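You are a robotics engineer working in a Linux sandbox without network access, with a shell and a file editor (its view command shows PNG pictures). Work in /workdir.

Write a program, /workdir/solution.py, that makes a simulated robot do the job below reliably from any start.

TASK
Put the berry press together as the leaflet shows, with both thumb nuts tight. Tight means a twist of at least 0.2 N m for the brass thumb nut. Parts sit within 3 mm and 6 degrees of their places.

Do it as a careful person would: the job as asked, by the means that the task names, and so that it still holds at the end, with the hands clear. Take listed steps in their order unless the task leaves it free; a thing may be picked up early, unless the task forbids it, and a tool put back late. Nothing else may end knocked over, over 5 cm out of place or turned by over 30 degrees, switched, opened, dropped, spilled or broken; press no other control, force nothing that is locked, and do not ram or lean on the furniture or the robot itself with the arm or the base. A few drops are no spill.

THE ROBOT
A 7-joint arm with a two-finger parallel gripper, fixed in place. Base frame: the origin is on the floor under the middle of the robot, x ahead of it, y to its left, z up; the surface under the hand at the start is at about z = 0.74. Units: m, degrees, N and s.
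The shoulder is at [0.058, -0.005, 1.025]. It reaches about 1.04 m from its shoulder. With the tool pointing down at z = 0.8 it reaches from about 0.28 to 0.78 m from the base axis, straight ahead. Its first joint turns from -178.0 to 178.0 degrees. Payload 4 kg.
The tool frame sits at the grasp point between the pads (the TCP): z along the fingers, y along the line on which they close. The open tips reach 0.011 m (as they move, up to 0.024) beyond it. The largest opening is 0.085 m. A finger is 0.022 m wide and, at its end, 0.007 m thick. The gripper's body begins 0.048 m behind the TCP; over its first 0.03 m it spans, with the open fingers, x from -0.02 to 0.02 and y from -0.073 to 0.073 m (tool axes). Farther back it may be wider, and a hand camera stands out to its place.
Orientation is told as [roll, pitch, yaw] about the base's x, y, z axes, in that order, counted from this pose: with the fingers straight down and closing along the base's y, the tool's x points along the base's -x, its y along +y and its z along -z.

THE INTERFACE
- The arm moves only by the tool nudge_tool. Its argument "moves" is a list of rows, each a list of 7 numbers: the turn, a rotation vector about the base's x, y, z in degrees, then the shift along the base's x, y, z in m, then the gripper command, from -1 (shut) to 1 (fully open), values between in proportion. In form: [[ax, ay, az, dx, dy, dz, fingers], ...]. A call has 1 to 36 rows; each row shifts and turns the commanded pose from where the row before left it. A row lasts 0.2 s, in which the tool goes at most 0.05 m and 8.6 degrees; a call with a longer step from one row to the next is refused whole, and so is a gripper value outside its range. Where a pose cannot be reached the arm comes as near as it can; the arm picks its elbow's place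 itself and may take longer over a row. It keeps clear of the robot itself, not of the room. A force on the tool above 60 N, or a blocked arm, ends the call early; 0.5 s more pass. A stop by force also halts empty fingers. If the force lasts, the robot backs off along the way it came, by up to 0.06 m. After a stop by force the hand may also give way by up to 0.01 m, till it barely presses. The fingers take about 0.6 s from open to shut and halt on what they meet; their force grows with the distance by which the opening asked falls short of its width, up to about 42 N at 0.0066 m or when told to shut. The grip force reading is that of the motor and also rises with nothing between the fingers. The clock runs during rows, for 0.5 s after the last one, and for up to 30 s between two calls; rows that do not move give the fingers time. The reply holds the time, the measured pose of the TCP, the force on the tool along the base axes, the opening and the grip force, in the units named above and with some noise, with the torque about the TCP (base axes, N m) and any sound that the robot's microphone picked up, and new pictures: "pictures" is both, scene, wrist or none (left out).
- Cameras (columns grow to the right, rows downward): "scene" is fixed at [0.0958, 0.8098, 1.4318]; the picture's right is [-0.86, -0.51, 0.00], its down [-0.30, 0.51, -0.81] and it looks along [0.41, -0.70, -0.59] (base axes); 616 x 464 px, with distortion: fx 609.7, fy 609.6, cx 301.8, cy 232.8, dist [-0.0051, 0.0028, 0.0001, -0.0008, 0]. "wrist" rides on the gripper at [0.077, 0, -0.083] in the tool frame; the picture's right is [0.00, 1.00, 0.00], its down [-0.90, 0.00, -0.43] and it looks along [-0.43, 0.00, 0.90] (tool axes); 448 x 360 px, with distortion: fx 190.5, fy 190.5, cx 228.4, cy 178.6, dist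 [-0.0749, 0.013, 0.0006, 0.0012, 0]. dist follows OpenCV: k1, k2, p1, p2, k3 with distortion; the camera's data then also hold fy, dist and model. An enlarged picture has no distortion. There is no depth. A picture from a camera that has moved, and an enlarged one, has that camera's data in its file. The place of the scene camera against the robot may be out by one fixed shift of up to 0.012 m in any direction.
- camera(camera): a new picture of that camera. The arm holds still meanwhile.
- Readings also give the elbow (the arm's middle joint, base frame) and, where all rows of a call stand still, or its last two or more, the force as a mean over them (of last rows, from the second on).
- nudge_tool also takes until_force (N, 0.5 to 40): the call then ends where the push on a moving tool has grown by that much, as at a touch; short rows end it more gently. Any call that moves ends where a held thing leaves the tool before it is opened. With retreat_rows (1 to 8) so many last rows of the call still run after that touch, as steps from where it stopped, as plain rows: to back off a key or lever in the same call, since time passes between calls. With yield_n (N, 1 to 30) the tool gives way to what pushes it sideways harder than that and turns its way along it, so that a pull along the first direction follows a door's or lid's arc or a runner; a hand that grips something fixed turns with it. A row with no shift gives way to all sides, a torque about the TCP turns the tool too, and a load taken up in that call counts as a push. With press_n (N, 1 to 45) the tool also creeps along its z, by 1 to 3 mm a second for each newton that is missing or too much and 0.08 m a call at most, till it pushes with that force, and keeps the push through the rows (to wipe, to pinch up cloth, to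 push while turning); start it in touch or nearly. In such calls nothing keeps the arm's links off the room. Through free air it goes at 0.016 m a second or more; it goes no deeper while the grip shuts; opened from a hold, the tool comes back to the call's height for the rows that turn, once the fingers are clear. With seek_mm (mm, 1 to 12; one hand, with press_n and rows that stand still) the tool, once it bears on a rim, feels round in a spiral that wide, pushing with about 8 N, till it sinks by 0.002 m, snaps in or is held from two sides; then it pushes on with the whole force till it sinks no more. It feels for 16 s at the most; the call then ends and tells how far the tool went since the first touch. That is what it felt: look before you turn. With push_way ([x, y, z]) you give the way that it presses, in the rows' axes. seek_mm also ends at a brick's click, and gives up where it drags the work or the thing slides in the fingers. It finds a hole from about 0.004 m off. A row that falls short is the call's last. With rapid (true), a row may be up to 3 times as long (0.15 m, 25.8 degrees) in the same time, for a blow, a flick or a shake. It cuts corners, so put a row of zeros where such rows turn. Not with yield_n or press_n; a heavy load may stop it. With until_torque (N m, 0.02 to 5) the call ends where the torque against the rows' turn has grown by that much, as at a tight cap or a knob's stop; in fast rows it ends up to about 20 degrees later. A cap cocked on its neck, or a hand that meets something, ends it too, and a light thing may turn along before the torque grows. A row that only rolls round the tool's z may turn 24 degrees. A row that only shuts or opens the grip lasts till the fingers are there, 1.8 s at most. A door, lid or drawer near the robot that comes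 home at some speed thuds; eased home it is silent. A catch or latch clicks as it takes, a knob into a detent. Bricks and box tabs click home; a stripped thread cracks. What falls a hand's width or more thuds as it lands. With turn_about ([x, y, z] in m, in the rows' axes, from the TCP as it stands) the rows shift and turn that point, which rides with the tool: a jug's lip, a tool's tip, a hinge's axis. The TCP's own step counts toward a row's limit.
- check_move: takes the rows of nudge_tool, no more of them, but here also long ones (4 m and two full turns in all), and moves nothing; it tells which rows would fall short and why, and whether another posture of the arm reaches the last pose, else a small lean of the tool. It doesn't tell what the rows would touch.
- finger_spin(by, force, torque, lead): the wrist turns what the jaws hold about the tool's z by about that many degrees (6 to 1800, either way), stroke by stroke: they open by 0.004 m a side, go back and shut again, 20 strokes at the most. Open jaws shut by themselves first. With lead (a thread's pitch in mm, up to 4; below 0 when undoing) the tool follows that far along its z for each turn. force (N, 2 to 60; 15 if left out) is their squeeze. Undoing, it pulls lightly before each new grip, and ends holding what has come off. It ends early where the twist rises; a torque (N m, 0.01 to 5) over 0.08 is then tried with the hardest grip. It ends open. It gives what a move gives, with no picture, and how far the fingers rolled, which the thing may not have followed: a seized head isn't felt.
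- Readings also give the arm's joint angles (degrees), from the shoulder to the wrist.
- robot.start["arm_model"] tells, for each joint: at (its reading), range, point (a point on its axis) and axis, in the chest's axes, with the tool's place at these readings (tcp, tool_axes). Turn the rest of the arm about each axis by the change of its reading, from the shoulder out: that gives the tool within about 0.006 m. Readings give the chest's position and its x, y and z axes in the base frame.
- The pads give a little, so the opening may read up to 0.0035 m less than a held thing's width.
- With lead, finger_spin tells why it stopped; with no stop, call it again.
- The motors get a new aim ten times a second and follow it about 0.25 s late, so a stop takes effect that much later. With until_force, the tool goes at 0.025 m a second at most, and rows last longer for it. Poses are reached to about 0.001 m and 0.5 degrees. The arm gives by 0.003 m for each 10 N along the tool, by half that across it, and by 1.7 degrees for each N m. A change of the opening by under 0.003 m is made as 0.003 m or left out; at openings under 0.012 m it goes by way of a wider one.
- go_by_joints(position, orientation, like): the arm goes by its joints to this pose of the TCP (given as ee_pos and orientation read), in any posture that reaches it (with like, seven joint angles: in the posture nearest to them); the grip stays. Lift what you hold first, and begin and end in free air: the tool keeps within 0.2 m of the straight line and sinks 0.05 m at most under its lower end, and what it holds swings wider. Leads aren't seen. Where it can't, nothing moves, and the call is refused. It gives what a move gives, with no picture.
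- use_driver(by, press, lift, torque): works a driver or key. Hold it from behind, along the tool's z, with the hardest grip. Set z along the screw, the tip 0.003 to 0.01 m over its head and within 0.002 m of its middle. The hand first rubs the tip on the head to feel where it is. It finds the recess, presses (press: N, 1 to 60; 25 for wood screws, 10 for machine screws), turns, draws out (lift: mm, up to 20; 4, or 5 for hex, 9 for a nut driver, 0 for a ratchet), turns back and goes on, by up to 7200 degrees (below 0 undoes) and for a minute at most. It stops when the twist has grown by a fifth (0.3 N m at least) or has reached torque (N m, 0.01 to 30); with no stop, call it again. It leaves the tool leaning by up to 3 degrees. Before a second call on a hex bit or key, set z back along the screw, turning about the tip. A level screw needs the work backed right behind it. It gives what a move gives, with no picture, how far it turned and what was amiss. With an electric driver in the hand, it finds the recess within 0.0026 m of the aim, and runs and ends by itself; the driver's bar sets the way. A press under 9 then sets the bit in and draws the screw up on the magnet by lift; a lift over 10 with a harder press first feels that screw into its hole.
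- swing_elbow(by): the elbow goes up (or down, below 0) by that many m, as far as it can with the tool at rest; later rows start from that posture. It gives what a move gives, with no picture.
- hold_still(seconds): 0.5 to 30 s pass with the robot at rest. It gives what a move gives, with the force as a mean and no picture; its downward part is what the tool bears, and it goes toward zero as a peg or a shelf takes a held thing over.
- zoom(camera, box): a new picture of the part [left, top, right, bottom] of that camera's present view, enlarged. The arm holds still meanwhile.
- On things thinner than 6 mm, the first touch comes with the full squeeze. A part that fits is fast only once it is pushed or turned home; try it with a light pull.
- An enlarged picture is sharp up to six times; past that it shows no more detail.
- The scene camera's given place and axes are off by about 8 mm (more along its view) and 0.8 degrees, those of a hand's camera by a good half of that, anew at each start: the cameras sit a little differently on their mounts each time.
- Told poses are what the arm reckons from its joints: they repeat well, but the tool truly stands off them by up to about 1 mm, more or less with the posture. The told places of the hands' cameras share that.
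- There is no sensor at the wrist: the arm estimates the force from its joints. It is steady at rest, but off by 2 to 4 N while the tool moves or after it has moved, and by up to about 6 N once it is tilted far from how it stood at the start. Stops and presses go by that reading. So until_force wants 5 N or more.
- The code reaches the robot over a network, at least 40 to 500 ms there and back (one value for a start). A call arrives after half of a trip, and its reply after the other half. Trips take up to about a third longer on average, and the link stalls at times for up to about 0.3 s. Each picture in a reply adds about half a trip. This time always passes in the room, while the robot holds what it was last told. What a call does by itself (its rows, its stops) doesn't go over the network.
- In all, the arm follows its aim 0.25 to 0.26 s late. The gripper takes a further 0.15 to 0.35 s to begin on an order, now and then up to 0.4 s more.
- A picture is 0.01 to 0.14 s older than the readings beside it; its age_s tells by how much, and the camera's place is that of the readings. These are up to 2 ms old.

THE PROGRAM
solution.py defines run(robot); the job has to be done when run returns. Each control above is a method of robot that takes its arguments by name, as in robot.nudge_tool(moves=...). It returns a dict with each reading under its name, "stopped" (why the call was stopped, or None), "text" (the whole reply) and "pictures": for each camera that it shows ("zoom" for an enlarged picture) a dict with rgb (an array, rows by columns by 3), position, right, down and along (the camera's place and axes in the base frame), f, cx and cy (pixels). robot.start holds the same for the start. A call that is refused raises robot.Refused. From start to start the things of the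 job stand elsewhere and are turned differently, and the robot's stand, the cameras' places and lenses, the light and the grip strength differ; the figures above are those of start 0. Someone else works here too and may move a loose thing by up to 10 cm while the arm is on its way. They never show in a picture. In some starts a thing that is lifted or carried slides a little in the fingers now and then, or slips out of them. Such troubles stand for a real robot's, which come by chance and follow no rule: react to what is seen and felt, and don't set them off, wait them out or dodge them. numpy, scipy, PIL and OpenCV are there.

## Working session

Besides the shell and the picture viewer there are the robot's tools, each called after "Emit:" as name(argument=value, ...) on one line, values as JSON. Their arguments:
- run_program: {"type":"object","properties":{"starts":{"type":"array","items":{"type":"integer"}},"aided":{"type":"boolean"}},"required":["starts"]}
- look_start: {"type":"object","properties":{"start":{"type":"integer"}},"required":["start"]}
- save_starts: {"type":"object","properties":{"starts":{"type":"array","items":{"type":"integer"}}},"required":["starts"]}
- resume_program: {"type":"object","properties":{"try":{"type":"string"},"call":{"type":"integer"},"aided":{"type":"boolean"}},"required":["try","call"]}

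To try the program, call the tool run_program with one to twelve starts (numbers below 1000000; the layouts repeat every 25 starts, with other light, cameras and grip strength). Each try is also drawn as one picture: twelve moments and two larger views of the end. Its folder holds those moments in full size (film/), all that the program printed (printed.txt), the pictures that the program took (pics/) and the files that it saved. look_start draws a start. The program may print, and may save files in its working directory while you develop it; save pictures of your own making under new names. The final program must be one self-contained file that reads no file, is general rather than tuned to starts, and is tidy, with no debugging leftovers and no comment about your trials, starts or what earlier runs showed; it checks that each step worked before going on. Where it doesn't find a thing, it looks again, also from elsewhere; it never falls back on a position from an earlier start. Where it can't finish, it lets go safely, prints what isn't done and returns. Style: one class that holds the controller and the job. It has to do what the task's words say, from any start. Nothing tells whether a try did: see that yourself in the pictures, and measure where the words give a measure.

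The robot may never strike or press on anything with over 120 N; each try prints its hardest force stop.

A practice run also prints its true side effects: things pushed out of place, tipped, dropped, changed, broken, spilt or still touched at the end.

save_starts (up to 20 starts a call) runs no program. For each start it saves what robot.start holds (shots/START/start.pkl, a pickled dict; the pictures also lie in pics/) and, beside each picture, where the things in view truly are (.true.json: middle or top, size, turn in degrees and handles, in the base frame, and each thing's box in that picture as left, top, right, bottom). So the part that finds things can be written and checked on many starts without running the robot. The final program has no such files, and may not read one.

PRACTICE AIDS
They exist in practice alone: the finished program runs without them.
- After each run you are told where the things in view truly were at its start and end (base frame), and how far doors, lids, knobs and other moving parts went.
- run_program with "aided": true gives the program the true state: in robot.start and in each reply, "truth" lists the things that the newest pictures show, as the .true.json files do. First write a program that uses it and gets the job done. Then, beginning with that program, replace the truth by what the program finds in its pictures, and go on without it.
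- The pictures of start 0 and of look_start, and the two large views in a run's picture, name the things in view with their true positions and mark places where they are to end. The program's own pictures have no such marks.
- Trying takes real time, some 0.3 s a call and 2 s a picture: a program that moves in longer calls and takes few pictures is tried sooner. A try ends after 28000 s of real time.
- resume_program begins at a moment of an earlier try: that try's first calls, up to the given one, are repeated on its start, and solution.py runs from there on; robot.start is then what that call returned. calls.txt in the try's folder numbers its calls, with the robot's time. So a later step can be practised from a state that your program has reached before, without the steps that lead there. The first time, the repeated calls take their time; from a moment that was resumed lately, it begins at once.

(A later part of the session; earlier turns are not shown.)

Emit:
run_program(starts=[2600,2701,2802,2903,3005,3106])

```text
start 2600: the program ran to its end; ended at 1009 s after 299 calls; force stops 0; side effects: none; picture: runs/037_start2600/film.png
truly, at the start (base frame, m): press pan middle [0.634, 0.082, 0.824], turned -2.0 degrees; oak stave middle [0.641, 0.457, 0.79], turned 41.0 degrees; oak stave middle [0.484, 0.133, 0.79], turned 126.0 degrees; oak stave middle [0.714, 0.226, 0.79], turned -4.0 degrees; oak stave middle [0.485, 0.324, 0.79], turned 109.0 degrees; oak stave middle [0.528, 0.488, 0.79], turned -55.0 degrees; oak stave middle [0.44, 0.314, 0.79], turned -25.0 degrees; oak stave middle [0.585, 0.465, 0.79], turned -130.0 degrees; oak stave middle [0.684, -0.042, 0.79], turned 149.0 degrees; steel hoop middle [0.517, -0.218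, 0.748], turned -86.0 degrees; wooden plunger middle [0.77, 0.333, 0.791], turned -59.0 degrees; crossbar middle [0.76, -0.273, 0.769], turned 1.0 degrees; brass thumb nut middle [0.468, 0.016, 0.747], turned 0.0 degrees; brass thumb nut middle [0.661, -0.137, 0.747], turned 17.0 degrees; stave stand middle [0.55, 0.329, 0.752], turned -90.0 degrees
truly, at the end (base frame, m): press pan middle [0.634, 0.082, 0.824], turned -1.0 degrees; oak stave middle [0.633, 0.038, 0.804], turned -1.0 degrees; oak stave middle [0.598, 0.13, 0.804], turned 44.0 degrees; oak stave middle [0.672, 0.127, 0.804], turned -46.0 degrees; oak stave middle [0.581, 0.093, 0.804], turned 89.0 degrees; oak stave middle [0.635, 0.144, 0.804], turned 179.0 degrees; oak stave middle [0.67, 0.053, 0.804], turned 43.0 degrees; oak stave middle [0.596, 0.055, 0.804], turned 134.0 degrees; oak stave middle [0.687, 0.089, 0.804], turned 89.0 degrees; steel hoop middle [0.634, 0.091, 0.844], turned -1.0 degrees; wooden plunger middle [0.634, 0.091, 0.829], turned -59.0 degrees; crossbar middle [0.634, 0.091, 0.915], turned -2.0 degrees; brass thumb nut middle [0.542, 0.093, 0.907], turned 5.0 degrees; brass thumb nut middle [0.726, 0.089, 0.907], turned 24.0 degrees; stave stand middle [0.55, 0.329, 0.752], turned -90.0 degrees; press leaflet middle [0.893, 0.022, 0.873], turned -95.0 degrees
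Setback: the stave slipped out of the fingers.
The press is together and both nuts are tight.

start 2701: the program ran to its end; ended at 964 s after 281 calls; force stops 0; side effects: none; picture: runs/037_start2701/film.png
truly, at the start (base frame, m): press pan middle [0.433, -0.5, 0.824], turned -139.0 degrees; oak stave middle [0.643, -0.349, 0.79], turned -100.0 degrees; oak stave middle [0.578, -0.171, 0.79], turned 128.0 degrees; oak stave middle [0.518, -0.194, 0.79], turned 5.0 degrees; oak stave middle [0.661, -0.289, 0.79], turned -72.0 degrees; oak stave middle [0.672, -0.159, 0.79], turned 59.0 degrees; oak stave middle [0.585, -0.534, 0.79], turned -90.0 degrees; oak stave middle [0.713, -0.265, 0.79], turned 48.0 degrees; oak stave middle [0.281, -0.435, 0.79], turned 121.0 degrees; steel hoop middle [0.223, -0.689, 0.748], turned 127.0 degrees; wooden plunger middle [0.41, -0.266, 0.791], turned -142.0 degrees; crossbar middle [0.359, -0.824, 0.769], turned 114.0 degrees; brass thumb nut middle [0.097, -0.65, 0.747], turned -144.0 degrees; brass thumb nut middle [0.239, -0.841, 0.747], turned 116.0 degrees
truly, at the end (base frame, m): press pan middle [0.433, -0.5, 0.824], turned -139.0 degrees; oak stave middle [0.479, -0.473, 0.804], turned -49.0 degrees; oak stave middle [0.492, -0.511, 0.804], turned 86.0 degrees; oak stave middle [0.435, -0.56, 0.804], turned -4.0 degrees; oak stave middle [0.398, -0.542, 0.804], turned 131.0 degrees; oak stave middle [0.443, -0.454, 0.804], turned -4.0 degrees; oak stave middle [0.405, -0.467, 0.804], turned -139.0 degrees; oak stave middle [0.386, -0.503, 0.804], turned -94.0 degrees; oak stave middle [0.474, -0.548, 0.804], turned 41.0 degrees; steel hoop middle [0.439, -0.507, 0.844],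 turned -139.0 degrees; wooden plunger middle [0.439, -0.508, 0.829], turned -159.0 degrees; crossbar middle [0.439, -0.508, 0.915], turned 41.0 degrees; brass thumb nut middle [0.369, -0.567, 0.907], turned -117.0 degrees; brass thumb nut middle [0.509, -0.448, 0.907], turned 95.0 degrees; stave stand middle [0.586, -0.262, 0.752], turned -135.0 degrees; press leaflet middle [0.673, -0.704, 0.873], turned -128.0 degrees
The press is together and both nuts are tight.

start 2802: the program ran to its end; ended at 985 s after 296 calls; force stops 0; side effects: none; picture: runs/037_start2802/film.png
truly, at the start (base frame, m): press pan middle [0.605, -0.03, 0.824], turned -89.0 degrees; oak stave middle [0.732, 0.081, 0.79], turned -45.0 degrees; oak stave middle [0.49, 0.203, 0.79], turned 79.0 degrees; oak stave middle [0.536, 0.061, 0.757], turned 88.0 degrees; oak stave middle [0.707, 0.298, 0.79], turned -130.0 degrees; oak stave middle [0.492, 0.379, 0.79], turned 102.0 degrees; oak stave middle [0.471, 0.156, 0.79], turned 163.0 degrees; oak stave middle [0.425, 0.088, 0.79], turned 119.0 degrees; oak stave middle [0.665, 0.319, 0.79], turned 93.0 degrees; steel hoop middle [0.457, -0.263, 0.748], turned 152.0 degrees; wooden plunger middle [0.719, 0.186, 0.791], turned 23.0 degrees; crossbar middle [0.728, -0.368, 0.769], turned -53.0 degrees; brass thumb nut middle [0.413, -0.419, 0.747], turned -44.0 degrees; brass thumb nut middle [0.685, -0.516, 0.747], turned -116.0 degrees; stave stand middle [0.572, 0.239, 0.752], turned -94.0 degrees; press leaflet middle [0.918, -0.004, 0.873], turned -86.0 degrees
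truly, at the end (base frame, m): press pan middle [0.605, -0.029, 0.824], turned -89.0 degrees; oak stave middle [0.616, -0.082, 0.804], turned -179.0 degrees; oak stave middle [0.668, -0.029, 0.804], turned -89.0 degrees; oak stave middle [0.562, -0.03, 0.804], turned 91.0 degrees; oak stave middle [0.577, 0.007, 0.804], turned -134.0 degrees; oak stave middle [0.578, -0.067, 0.804], turned -44.0 degrees; oak stave middle [0.652, -0.066, 0.804], turned -134.0 degrees; oak stave middle [0.614, 0.024, 0.804], turned -179.0 degrees; oak stave middle [0.651, 0.009, 0.804], turned -44.0 degrees; steel hoop middle [0.614, -0.029, 0.844], turned -88.0 degrees; wooden plunger middle [0.614, -0.031, 0.829], turned 1.0 degrees; crossbar middle [0.615, -0.029, 0.915], turned -89.0 degrees; brass thumb nut middle [0.617, -0.121, 0.907], turned -22.0 degrees; brass thumb nut middle [0.613, 0.063, 0.907], turned -103.0 degrees; stave stand middle [0.572, 0.239, 0.752], turned -94.0 degrees; press leaflet middle [0.918, -0.004, 0.873], turned -86.0 degrees
The press is together and both nuts are tight.

start 2903: the program ran to its end; ended at 910 s after 280 calls; force stops 0; side effects: none; picture: runs/037_start2903/film.png
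truly, at the start (base frame, m): press pan middle [0.679, -0.126, 0.824], turned -4.0 degrees; oak stave middle [0.474, 0.257, 0.79], turned -169.0 degrees; oak stave middle [0.645, 0.264, 0.79], turned -101.0 degrees; oak stave middle [0.471, 0.212, 0.79], turned -144.0 degrees; oak stave middle [0.426, -0.042, 0.79], turned 111.0 degrees; oak stave middle [0.482, 0.129, 0.79], turned -86.0 degrees; oak stave middle [0.504, -0.067, 0.79], turned -13.0 degrees; oak stave middle [0.459, -0.148, 0.79], turned -54.0 degrees; oak stave middle [0.445, 0.086, 0.79], turned 178.0 degrees; steel hoop middle [0.422, -0.319, 0.748], turned -160.0 degrees; wooden plunger middle [0.695, 0.08, 0.791], turned 62.0 degrees; crossbar middle [0.732, -0.413, 0.769], turned -64.0 degrees; brass thumb nut middle [0.525, -0.466, 0.747], turned -45.0 degrees; brass thumb nut middle [0.534, -0.534, 0.747], turned -92.0 degrees; stave stand middle [0.55, 0.179, 0.752], turned -90.0 degrees
truly, at the end (base frame, m): press pan middle [0.646, -0.123, 0.824], turned -4.0 degrees; oak stave middle [0.612, -0.073, 0.804], turned -139.0 degrees; oak stave middle [0.65, -0.061, 0.804], turned 176.0 degrees; oak stave middle [0.607, -0.148, 0.804], turned -49.0 degrees; oak stave middle [0.699, -0.118, 0.804], turned 86.0 degrees; oak stave middle [0.642, -0.166, 0.804], turned 176.0 degrees; oak stave middle [0.593, -0.109, 0.804], turned -94.0 degrees; oak stave middle [0.681, -0.154, 0.804], turned 41.0 degrees; oak stave middle [0.687, -0.079, 0.804], turned 131.0 degrees; steel hoop middle [0.647, -0.113, 0.844], turned 176.0 degrees; wooden plunger middle [0.646, -0.114, 0.829], turned 63.0 degrees; crossbar middle [0.647, -0.114, 0.915], turned -4.0 degrees; brass thumb nut middle [0.738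, -0.12, 0.907], turned -26.0 degrees; brass thumb nut middle [0.555, -0.107, 0.907], turned -90.0 degrees; stave stand middle [0.55, 0.179, 0.752], turned -90.0 degrees; press leaflet middle [0.939, -0.03, 0.873], turned -90.0 degrees
The press is together and both nuts are tight.

start 3005: the program ran to its end; ended at 923 s after 294 calls; force stops 0; side effects: none; picture: runs/037_start3005/film.png
truly, at the start (base frame, m): press pan middle [0.556, -0.064, 0.824], turned -177.0 degrees; oak stave middle [0.65, 0.07, 0.79], turned -31.0 degrees; oak stave middle [0.583, 0.349, 0.747], turned -49.0 degrees; oak stave middle [0.767, 0.116, 0.79], turned -166.0 degrees; oak stave middle [0.466, 0.129, 0.79], turned 11.0 degrees; oak stave middle [0.46, 0.297, 0.79], turned 109.0 degrees; oak stave middle [0.437, 0.197, 0.79], turned 157.0 degrees; oak stave middle [0.725, -0.013, 0.79], turned -130.0 degrees; oak stave middle [0.63, 0.113, 0.79], turned 151.0 degrees; steel hoop middle [0.424, -0.374, 0.748], turned 170.0 degrees; wooden plunger middle [0.698, 0.224, 0.791], turned 99.0 degrees; crossbar middle [0.709, -0.345, 0.769], turned 8.0 degrees; brass thumb nut middle [0.711, -0.261, 0.747], turned -4.0 degrees; brass thumb nut middle [0.625, -0.435, 0.747], turned -69.0 degrees
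truly, at the end (base frame, m): press pan middle [0.556, -0.064, 0.824], turned -177.0 degrees; oak stave middle [0.504, -0.077, 0.804], turned -87.0 degrees; oak stave middle [0.517, -0.039, 0.804], turned 49.0 degrees; oak stave middle [0.521, -0.113, 0.804], turned -41.0 degrees; oak stave middle [0.592, -0.034, 0.804], turned -42.0 degrees; oak stave middle [0.553, -0.021, 0.804], turned 3.0 degrees; oak stave middle [0.56, -0.127, 0.804], turned -177.0 degrees; oak stave middle [0.61, -0.071, 0.804], turned -87.0 degrees; oak stave middle [0.596, -0.109, 0.804], turned -132.0 degrees; steel hoop middle [0.557, -0.074, 0.844], turned -177.0 degrees; wooden plunger middle [0.556, -0.073, 0.829], turned 70.0 degrees; crossbar middle [0.557, -0.073, 0.915], turned 4.0 degrees; brass thumb nut middle [0.648, -0.069, 0.907], turned -8.0 degrees; brass thumb nut middle [0.465, -0.079, 0.907], turned -72.0 degrees; stave stand middle [0.55, 0.179, 0.752], turned -90.0 degrees
The press is together and both nuts are tight.

start 3106: the program ran to its end; ended at 1292 s after 460 calls; force stops 0; side effects: none; picture: runs/037_start3106/film.png
truly, at the start (base frame, m): press pan middle [0.589, -0.08, 0.824], turned 8.0 degrees; oak stave middle [0.611, 0.314, 0.79], turned 57.0 degrees; oak stave middle [0.479, 0.245, 0.79], turned -137.0 degrees; oak stave middle [0.426, 0.283, 0.79], turned -33.0 degrees; oak stave middle [0.538, 0.3, 0.79], turned 173.0 degrees; oak stave middle [0.695, 0.084, 0.79], turned -7.0 degrees; oak stave middle [0.481, 0.13, 0.79], turned -136.0 degrees; oak stave middle [0.428, 0.127, 0.79], turned -147.0 degrees; oak stave middle [0.436, -0.003, 0.79], turned -123.0 degrees; steel hoop middle [0.458, -0.312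, 0.748], turned -135.0 degrees; wooden plunger middle [0.716, 0.161, 0.791], turned 80.0 degrees; crossbar middle [0.707, -0.47, 0.769], turned -130.0 degrees; brass thumb nut middle [0.636, -0.237, 0.747], turned 143.0 degrees; brass thumb nut middle [0.699, -0.222, 0.747], turned 73.0 degrees; stave stand middle [0.55, 0.179, 0.752], turned -90.0 degrees; press leaflet middle [0.908, -0.061, 0.873], turned -96.0 degrees
truly, at the end (base frame, m): press pan middle [0.585, -0.076, 0.824], turned 6.0 degrees; oak stave middle [0.551, -0.108, 0.804], turned -39.0 degrees; oak stave middle [0.59, -0.12, 0.804], turned -173.0 degrees; oak stave middle [0.543, -0.034, 0.804], turned 52.0 degrees; oak stave middle [0.578, -0.015, 0.804], turned -174.0 degrees; oak stave middle [0.626, -0.1, 0.804], turned 51.0 degrees; oak stave middle [0.532, -0.073, 0.804], turned -83.0 degrees; oak stave middle [0.617, -0.026, 0.804], turned 142.0 degrees; oak stave middle [0.637, -0.061, 0.804], turned -84.0 degrees; steel hoop middle [0.585, -0.067, 0.844], turned -173.0 degrees; wooden plunger middle [0.585, -0.066, 0.829], turned 43.0 degrees; crossbar middle [0.585, -0.067, 0.915], turned -173.0 degrees; brass thumb nut middle [0.493, -0.077, 0.907], turned 49.0 degrees; brass thumb nut middle [0.676, -0.057, 0.907], turned 47.0 degrees; stave stand middle [0.55, 0.179, 0.752], turned -90.0 degrees
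Setback: the nut slipped out of the fingers.
Setback: the fingers did not close squarely on the nut.
Setback: the nut slipped out of the fingers.
Setback: the nut does not sit in its place.
Setback: the nut slipped out of the fingers.
Setback: the nut slipped out of the fingers.
Setback: the nut slipped out of the fingers.
Not fitted: nut.
```

```bash
cd /workdir && ls runs/037_start3106 | head && cat runs/037_start3106/printed.txt && wc -l runs/037_start3106/calls.txt && sed -n 255,460p runs/037_start3106/calls.txt | cut -c1-170
```

```text
calls.txt
film
film.png
pics
printed.txt
solution.py
Setback: the nut slipped out of the fingers.
Setback: the fingers did not close squarely on the nut.
Setback: the nut slipped out of the fingers.
Setback: the nut does not sit in its place.
Setback: the nut slipped out of the fingers.
Setback: the nut slipped out of the fingers.
Setback: the nut slipped out of the fingers.
Not fitted: nut.
460 runs/037_start3106/calls.txt
255 501.6 s zoom
256 503.1 s nudge_tool
257 504.0 s nudge_tool
258 505.5 s nudge_tool
259 525.7 s finger_spin
260 526.6 s nudge_tool
261 528.4 s nudge_tool
262 532.4 s nudge_tool
263 532.6 s zoom
264 535.6 s nudge_tool
265 585.0 s finger_spin
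266 644.3 s finger_spin
267 696.3 s finger_spin
268 708.1 s finger_spin
269 710.0 s nudge_tool
270 710.2 s zoom
271 715.4 s nudge_tool
272 715.6 s camera
273 716.0 s zoom
274 718.9 s nudge_tool
275 720.4 s nudge_tool
276 721.8 s nudge_tool
277 725.7 s nudge_tool
278 728.9 s go_by_joints
279 729.1 s camera
280 731.9 s nudge_tool
281 732.1 s camera
282 734.2 s nudge_tool
283 734.4 s camera
284 736.5 s nudge_tool
285 736.7 s camera
286 738.9 s nudge_tool
287 739.1 s camera
288 741.6 s nudge_tool
289 741.9 s camera
290 743.5 s nudge_tool
291 743.8 s camera
292 746.1 s nudge_tool
293 746.4 s camera
294 748.0 s nudge_tool
295 748.2 s camera
296 749.9 s nudge_tool
297 750.1 s camera
298 766.8 s nudge_tool
299 767.0 s camera
300 767.3 s zoom
301 770.2 s nudge_tool
302 771.6 s nudge_tool
303 775.5 s nudge_tool
304 776.8 s nudge_tool
305 779.5 s nudge_tool
306 781.9 s go_by_joints
307 782.2 s camera
308 784.3 s nudge_tool
309 784.5 s camera
310 787.3 s nudge_tool
311 787.7 s camera
312 789.7 s nudge_tool
313 789.9 s camera
314 792.1 s nudge_tool
315 792.4 s camera
316 795.6 s nudge_tool
317 795.9 s camera
318 797.5 s nudge_tool
319 797.8 s camera
320 799.4 s nudge_tool
321 799.6 s camera
322 801.3 s nudge_tool
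323 801.5 s camera
324 803.2 s nudge_tool
325 803.4 s camera
326 817.8 s nudge_tool
327 818.0 s camera
328 818.4 s zoom
329 821.2 s nudge_tool
330 822.6 s nudge_tool
331 825.5 s nudge_tool
332 825.7 s zoom
333 826.9 s nudge_tool
334 829.2 s nudge_tool
335 830.5 s nudge_tool
336 832.2 s nudge_tool
337 832.4 s zoom
338 835.4 s nudge_tool
339 835.6 s camera
340 836.0 s zoom
341 838.9 s nudge_tool
342 840.4 s nudge_tool
343 848.1 s nudge_tool
344 848.3 s zoom
345 850.2 s nudge_tool
346 850.5 s zoom
347 851.8 s nudge_tool
348 852.8 s nudge_tool
349 854.3 s nudge_tool
350 874.7 s finger_spin
351 875.6 s nudge_tool
352 877.4 s nudge_tool
353 881.0 s nudge_tool
354 881.2 s zoom
355 884.0 s nudge_tool
356 934.4 s finger_spin
357 993.4 s finger_spin
358 1057.5 s finger_spin
359 1069.3 s finger_spin
360 1071.2 s nudge_tool
361 1071.4 s zoom
362 1073.6 s nudge_tool
363 1081.2 s go_by_joints
364 1081.4 s camera
365 1083.6 s nudge_tool
366 1083.8 s camera
367 1086.1 s nudge_tool
368 1086.3 s camera
369 1088.4 s nudge_tool
370 1088.6 s camera
371 1090.7 s nudge_tool
372 1090.9 s camera
373 1093.5 s nudge_tool
374 1093.8 s camera
375 1096.3 s nudge_tool
376 1096.5 s camera
377 1098.2 s nudge_tool
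378 1098.4 s camera
379 1100.0 s nudge_tool
380 1100.2 s camera
381 1102.0 s nudge_tool
382 1102.3 s camera
383 1122.7 s nudge_tool
384 1122.9 s zoom
385 1128.5 s nudge_tool
386 1128.7 s zoom
387 1133.3 s nudge_tool
388 1133.5 s camera
389 1133.9 s zoom
390 1136.8 s nudge_tool
391 1138.8 s nudge_tool
392 1140.3 s nudge_tool
393 1141.6 s nudge_tool
394 1143.4 s nudge_tool
395 1146.2 s go_by_joints
396 1146.5 s camera
397 1149.3 s nudge_tool
398 1149.5 s camera
399 1151.7 s nudge_tool
400 1151.9 s camera
401 1154.2 s nudge_tool
402 1154.4 s camera
403 1156.6 s nudge_tool
404 1156.8 s camera
405 1159.4 s nudge_tool
406 1159.6 s camera
407 1162.0 s nudge_tool
408 1162.2 s camera
409 1163.9 s nudge_tool
410 1164.2 s camera
411 1165.8 s nudge_tool
412 1166.0 s camera
413 1167.7 s nudge_tool
414 1167.9 s camera
415 1187.4 s nudge_tool
416 1187.6 s zoom
417 1193.5 s nudge_tool
418 1193.7 s zoom
419 1204.0 s nudge_tool
420 1205.1 s nudge_tool
421 1205.3 s camera
422 1205.8 s zoom
423 1208.6 s nudge_tool
424 1210.4 s nudge_tool
425 1212.9 s nudge_tool
426 1214.2 s nudge_tool
427 1216.0 s nudge_tool
428 1224.2 s go_by_joints
429 1224.4 s camera
430 1226.5 s nudge_tool
431 1226.7 s camera
432 1228.9 s nudge_tool
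433 1229.1 s camera
434 1231.2 s nudge_tool
435 1231.4 s camera
436 1234.2 s nudge_tool
437 1234.4 s camera
438 1237.6 s nudge_tool
439 1237.9 s camera
440 1239.6 s nudge_tool
441 1239.8 s camera
442 1241.5 s nudge_tool
443 1241.7 s camera
444 1243.4 s nudge_tool
445 1243.6 s camera
446 1245.3 s nudge_tool
447 1245.5 s camera
448 1263.2 s nudge_tool
449 1263.5 s zoom
450 1269.2 s nudge_tool
451 1269.5 s zoom
452 1279.8 s nudge_tool
453 1281.1 s nudge_tool
454 1281.3 s camera
455 1281.7 s zoom
456 1284.6 s nudge_tool
457 1286.4 s nudge_tool
458 1288.9 s nudge_tool
459 1290.3 s nudge_tool
460 1292.3 s nudge_tool
```

View /workdir/runs/037_start3106/film.png

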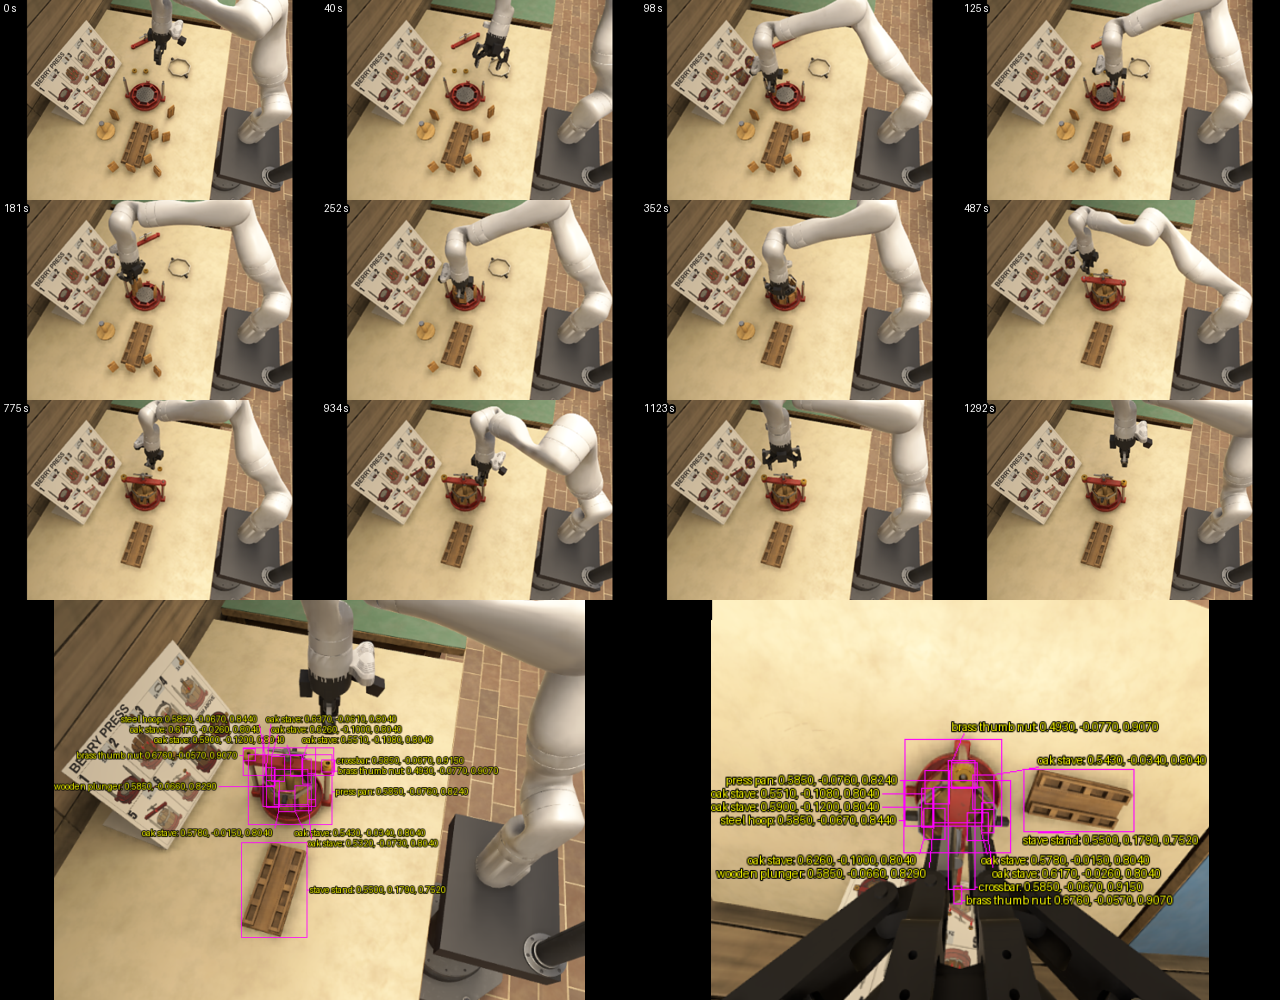

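```bash
cd /workdir && wc -l src/*.py
```

```text
  243 src/a_geom.py
  112 src/b_parts.py
  134 src/b_zkinds.py
  202 src/c_vision.py
  177 src/d_search.py
  228 src/e_arm.py
  111 src/f_survey.py
   97 src/g_plan.py
  327 src/h_job.py
 1631 total
```

```bash
cd /workdir && cat src/h_job.py
```

```text
    # ------------------------------------------------------------ handling

    def take(self, plan):
        """Grips the thing of a plan. Returns False if a close look calls for a new plan."""
        thing, grip = plan.thing, plan.grip
        back = self.standoff(thing.body, grip.hold)
        self.opening = grip.width + 2 * plan.gap
        self.fly(thing.frame @ grip.take @ back)
        self.check_table(thing)
        view = self.look(apply(thing.frame, thing.body.corners))
        others = [other for other in self.things if other is not thing]
        askew = float(abs(wrap(lean(thing.frame), 90)) > 3 or lowest(thing.body, thing.frame) > self.table + 3 * MM)
        seen = max((refit([view], alike, others, 0.3 * askew) for alike in lookalikes(thing)),
                   key=lambda found: found.score)
        if seen.score < 0.45:
            seen = polish([view], thing, others, askew)
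        if seen.score < 0.4:
            raise RuntimeError(f"the {thing.kind.name} is no longer where it was")
        distance, angle = apart(thing.frame @ grip.take, seen.frame @ grip.take)
        thing.frame = seen.frame
        if distance > 0.005 or angle > 10:
            return False
        self.grips_tried.append(grip.take)
        goal = thing.frame @ grip.take
        self.correct(goal @ shift(z=0.65 * back[2, 3]), goal, speed=0.1, until_force=14)
        if apart(self.tool, goal)[0] > 0.004:
            raise RuntimeError(f"the fingers met something on the way to the {thing.kind.name}")
        x, _, z = apply(inverse(self.tool), goal[:3, 3])
        self.grip(0)
        if abs(self.width - grip.width) > 0.004:
            self.grip(grip.width + 2 * plan.gap)
            raise RuntimeError(f"the fingers did not close squarely on the {thing.kind.name}")
        self.things = others
        frames = [shift(x, 0, z) @ inverse(between(grip.hold, grip.take, part)) for part in (0, 0.5, 1)]
        self.load = Record(kind=thing.kind, body=thing.body, width=self.width, frame=frames[0],
                           unsquared=frames[1:] if apart(grip.hold, grip.take)[1] > 1 else [])
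        return True

    def holding_at(self, frame, height=0.0):
        """The tool pose that holds the load so high over this frame."""
        return self.drawn_in(shift(z=height) @ frame @ inverse(self.load.frame))

    def let_go(self):
        """Opens and backs off. Returns the thing where it was left."""
        load, self.load = self.load, None
        thing = make_thing(load.kind, self.tool @ load.frame)
        self.grip(max(self.opening, load.width + 2 * RELEASE_GAP))
        self.move(self.drawn_in(self.aim @ self.standoff(load.body, inverse(load.frame))), speed=0.08, still=1)
        self.things.append(thing)
        return thing

    def set_down(self, goal):
        """Stands the load on the table."""
        self.fly(self.holding_at(goal, 0.02))
        self.sight_load(self.look(apply(self.tool @ self.load.frame, self.load.body.corners)))
        self.correct(self.holding_at(goal, 0.008), speed=0.06)
        self.correct(self.holding_at(goal, -1.5 * MM), speed=0.012, until_force=10)
        thing = self.let_go()
        thing.frame = goal
        seen = refit([self.look(apply(goal, thing.body.corners))], thing, self.things)
        if seen.score < 0.4:
            raise RuntimeError(f"the {thing.kind.name} did not stay where it was set down")
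        thing.frame = seen.frame

    def rearrange(self, things):
        """Sets one of the things down where it is easy to take, upright if that can be done in one go."""
        for upright in (True, False):
            for thing in things:
                places = self.free_places(thing, upright)
                plan = places and self.plan([thing], places, False)
                if plan:
                    if self.take(plan):
                        self.places_used.append(plan.goal)
                        self.set_down(plan.goal)
                    return
        raise RuntimeError(f"no way was found to take the {things[0].kind.name}")

    def put_aside(self):
        """Gets the load out of the hand, on a free place if it can."""
        load = self.load
        thing = make_thing(load.kind, self.tool @ load.frame)
        self.find_press([read_colours(self.look())], np.r_[self.press.frame[:2, 3], self.table])
        for upright in (True, False):
            places = self.free_places(thing, upright)
            goal = self.best_goal(load.kind, inverse(load.frame), load.width, places, self.obstacles(),
                                  False, -2 * MM) if places else None
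            if goal is not None:
                self.fly(self.holding_at(goal, 0.02))
                break
        drop = lowest(load.body, self.tool @ load.frame) - self.table + 0.003
        self.correct(shift(z=-drop) @ self.tool, speed=0.02, until_force=10)
        self.let_go()

    # ------------------------------------------------------------ fitting the parts

    def sight_seat(self, seat):
        """Measures the load and the press in one picture."""
        held = make_thing(self.load.kind, self.tool @ self.load.frame)
        goal = self.press.frame @ seat
        view = self.look(np.concatenate([apply(held.frame, held.body.corners), apply(goal, held.body.corners),
                                         goal[:3, 3] + circle(50, 8, 0)]))
        self.sight_load(view)
        held.frame = self.tool @ self.load.frame
        self.sight_press(view, [held] + [thing for thing in self.things if thing is not self.press])

    def insert(self, seat):
        """Lowers the load into a seat, given in the pan's frame, until it bears there."""
        kind = self.load.kind

        def over(height):
            return self.holding_at(self.press.frame @ seat, height)

        def short():
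            placed = inverse(self.press.frame @ seat) @ self.tool @ self.load.frame
            return (apply(placed, kind.body.middle) - kind.body.middle)[2]

        self.fly(over(kind.clear))
        self.sight_seat(seat)
        if not self.can_leave(kind, inverse(self.load.frame), self.load.width, self.press.frame @ seat,
                              self.obstacles(), True, -MM) or 180 - lean(over(0)) > 1.35 * kind.steepest:
            raise RuntimeError(f"the {kind.name} has shifted in the fingers")
        self.correct(*[over(height) for height in np.linspace(kind.clear - 0.004, kind.mouth + 0.011, 4)],
                     speed=0.1, still=1, **({"until_force": 15} if kind is STAVE else {}))
        for _ in range(3):
            self.sight_seat(seat)
            for height in (0.007, 0.004):
                self.correct(over(kind.mouth + height), speed=0.02)
            self.correct(over(kind.mouth - 0.004), speed=0.012, until_force=kind.push)
            if short() < kind.mouth - 0.002 and kind is not NUT:
                self.move(over(0.004), speed=0.025, until_force=kind.push)
                self.move(over(-0.003), speed=0.012, until_force=kind.push)
            if short() < (kind.mouth + 0.002 if kind is NUT else 0.006):
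                return
            self.correct(over(kind.mouth + 0.011), speed=0.05, still=1)
        raise RuntimeError(f"the {kind.name} does not go home")

    def spin(self, by, torque):
        """Turns the nut between the fingers, which end open. Returns whether it bore the torque."""
        self.note(self.robot.finger_spin(by=by, force=15, torque=torque, lead=NUT_LEAD))
        self.aim, self.opening = self.tool, self.width
        return "torque asked" in (self.reply["stopped"] or "")

    def tighten(self, nut):
        """Screws a nut that sits on its stud down until it is tight."""
        def around(height):
            azimuth, radius, foot = self.polar(nut.frame @ pose(axes=TOOL_DOWN))[:3]
            return self.drawn_in(self.from_polar(azimuth, radius, foot + tip_length(0.027) + 0.003 + height))

        self.opening = 0.042
        self.fly(around(0.045))
        self.sight_seated(nut)
        self.correct(around(0.017), around(0), speed=0.1, until_force=14)
        if apart(self.tool, around(0))[0] > 0.004:
            raise RuntimeError("the fingers met something on the way to the nut")
        if not any(self.spin(720, TIGHT) for _ in range(5)):
            raise RuntimeError("the nut did not come tight")
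        self.spin(120, 2 * TIGHT)  # a last firm twist, as far as the pads hold
        self.move(*[self.drawn_in(shift(z=height) @ self.aim) for height in (0.017, 0.05)], speed=0.08, still=1)

    def sight_seated(self, thing):
        """Measures the press and a thing that was left on it in one picture."""
        view = self.look(np.r_[apply(thing.frame, thing.body.corners), thing.frame[:3, 3] + circle(50, 8, 0)])
        self.sight_press(view, [other for other in self.things if other is not self.press])
        seen = max((refit([view], thing, self.things, 1.0, scale) for scale in (0.4, 1)), key=lambda seen: seen.score)
        if seen.score < 0.42:
            raise RuntimeError(f"the {thing.kind.name} cannot be made out on the press")
        thing.frame = seen.frame

    def sits_in(self, seat, thing, height=0.0):
        """Whether the thing is in the seat, or no more than this height straight above it."""
        placed = inverse(self.press.frame @ seat.frame) @ thing.frame
        x, y, z = apply(placed, thing.body.middle) - thing.body.middle
        turned = thing.kind is HOOP and abs(wrap(heading(placed[:, 0]), HOOP.period)) > 5
        return (np.hypot(x, y) < 0.003 and -0.003 < z < height + 0.0035
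                and lean(thing.frame) < 5 + height / 0.003 and not turned)

    def mark(self, seat, filled):
        """Notes whether a seat is filled and gives the press the shape that follows."""
        seat.filled = filled
        parts = list(PAN.body.parts)
        for kind, frame in ((other.kind, other.frame) for other in self.seats if other.filled):
            for part in kind.body.parts:
                parts.append(moved(part, frame))
                if kind is HOOP or kind is PLUNGER:  # they have play, so their edges do not tell where the pan is
                    parts[-1].edges = part.edges[:0]
        self.press.body = shape(parts)

    def check_hoop(self):
        """Counts the hoop as loose again if it has been knocked askew while it can still be lifted off."""
        seat, above = (next(seat for seat in self.seats if seat.kind is kind) for kind in (HOOP, CROSSBAR))
        if seat.filled and not above.filled:
            self.mark(seat, False)
            askew = [thing for thing in self.search_seats(HOOP) if not self.sits_in(seat, thing)]
            self.things += askew
            self.mark(seat, not askew)

    def finish(self, seat, thing):
        """Tightens a nut, then looks whether the thing is in its seat and if so counts it as part of the press."""
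        if thing.kind is NUT:
            self.tighten(thing)
        thing.frame = self.press.frame @ seat.frame
        self.sight_seated(thing)
        if not self.sits_in(seat, thing):
            raise RuntimeError(f"the {thing.kind.name} does not sit in its place")
        self.mark(seat, True)
        self.things = [other for other in self.things if other is not thing]
        self.places_used, self.grips_tried = [], []

    def draw_pan_near(self):
        """Slides the pan by its near rod if the far one is out of an upright hand's reach. Returns whether."""
        def excess(frame):
            return max(self.overreach(pose(apply(frame, [x, 0, 0.206]), TOOL_DOWN)) for x in (-ROD, ROD))

        frame = self.press.frame
        if excess(frame) < 0:
            return False
        side = 180 * (frame[:3, 0] @ (frame[:3, 3] - self.shoulder) > 0)
        options = []
        for angle in (0, -20, 20, -40, 40):
            way = (frame @ turn(z=side + angle))[:3, 0]
            enough = [far for far in np.arange(0.006, 0.1, 0.002) if excess(shift(*way * far) @ frame) < -0.004]
            if enough:
                far = enough[0]
                passed = [shift(*way * part * far) @ frame for part in (0.5, 1)]
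                blocking = [thing for thing in self.things if thing is not self.press and any(
                    clearance(self.press.body, at, surface(thing.body, thing.frame)) < 0.008 for at in passed)]
                if all(thing.kind.sites for thing in blocking):
                    options.append((far + 0.03 * len(blocking) + abs(angle) / 2000, way * (far + 0.007), blocking))
        if not options:
            raise RuntimeError("there is no room to draw the pan nearer")
        _, pull, blocking = min(options, key=lambda option: option[0])
        if blocking:
            self.rearrange(blocking)
            return True
        rod = min((turn(z=side) @ shift(ROD, 0, 0.14) @ turn(z=across) @ pose(axes=TOOL_DOWN) for across in (-90, 90)),
                  key=lambda hold: self.twist_cost(frame @ hold))
        self.opening = 0.032
        self.fly(self.drawn_in(shift(z=0.075) @ frame @ rod))
        self.check_table(self.press)
        self.sight_press(self.look(), [])
        goal = self.press.frame @ rod
        if self.correct(shift(z=0.06) @ goal, goal, speed=0.1, until_force=14):
            raise RuntimeError("the fingers met something on the way to the rod")
        self.grip(0)
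        if abs(self.width - 0.014) < 0.003:
            self.move(shift(*pull) @ self.aim, speed=0.03, still=1)
            self.move(self.tool, speed=0.03)
            self.press.frame = shift(*(self.tool - goal)[:2, 3]) @ self.press.frame
        self.grip(0.032)
        self.move(self.drawn_in(shift(z=0.075) @ self.aim), speed=0.1, still=1)
        self.press.frame = levelled(polish(self.view_press(), self.press, self.things).frame, self.table)
        return True

    def next_seat(self):
        """The leaflet's order; of the pockets those by the rods come first, then the far ones."""
        def rank(seat):
            by_rod = abs(seat.frame[1, 3]) < MM
            distance = np.linalg.norm((self.press.frame @ seat.frame)[:3, 3] - self.shoulder)
            return [kind is seat.kind for kind in PARTS].index(True), not by_rod, -distance

        return min((seat for seat in self.seats if not seat.filled), key=rank)

    def step(self):
        """Does the next thing that brings the press nearer to being whole."""
        if self.draw_pan_near():
            return
        seat = self.next_seat()
        kind, place = seat.kind, self.press.frame @ seat.frame
        things = sorted((thing for thing in self.things if thing.kind is kind),
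                        key=lambda thing: apart(thing.frame, place)[0])
        if not things:
            raise RuntimeError(f"no {kind.name} was found")
        for other, thing in itertools.product(self.seats, things):
            if other.kind is kind and not other.filled and self.sits_in(other, thing, 0.012 * (kind is NUT)):
                self.view_press()
                self.finish(other, thing)
                return
        plan = self.plan(things, [place @ turn(z=angle) for angle in range(0, 360, kind.period)], True)
        if plan is None:
            self.rearrange(things)
            return
        turned = inverse(self.press.frame) @ plan.goal
        if self.take(plan):
            self.insert(turned)
            if kind is NUT:
                self.spin(240, TIGHT)
            self.finish(seat, self.let_go())

    def clear_off(self):
        """Empties the hand and raises it over everything."""
        if self.load:
            self.put_aside()
        if self.width < 0.002 or self.opening == 0:
            self.grip(self.width + 2 * RELEASE_GAP)
        back = self.drawn_in(self.tool @ shift(z=-0.04))
        self.correct(back, self.drawn_in(shift(z=max(self.table + 0.31 - back[2, 3], 0)) @ back), speed=0.1)

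    def assemble(self):
        """Works through the seats; after a setback it clears off and looks at everything again."""
        known, setbacks = False, []
        for _ in range(MOST_STEPS):
            filled = sum(seat.filled for seat in self.seats)
            if filled == len(self.seats) or setbacks.count(filled) >= MOST_SETBACKS:
                break
            try:
                if not known:
                    if setbacks:
                        self.clear_off()
                    self.survey((0, 7, -7)[len(setbacks) % 3])
                    self.check_hoop()
                    known = True
                self.step()
            except Exception as trouble:
                print(f"Setback: {trouble}.")
                known = False
                setbacks.append(filled)
        try:
            self.clear_off()
        except Exception as trouble:
            print(f"The hand could not clear off: {trouble}.")
        left = [seat.kind.name for seat in self.seats if not seat.filled]
        print(f"Not fitted: {', '.join(left)}." if left else "The press is together and both nuts are tight.")


def run(robot):
    BerryPress(robot).assemble()
```

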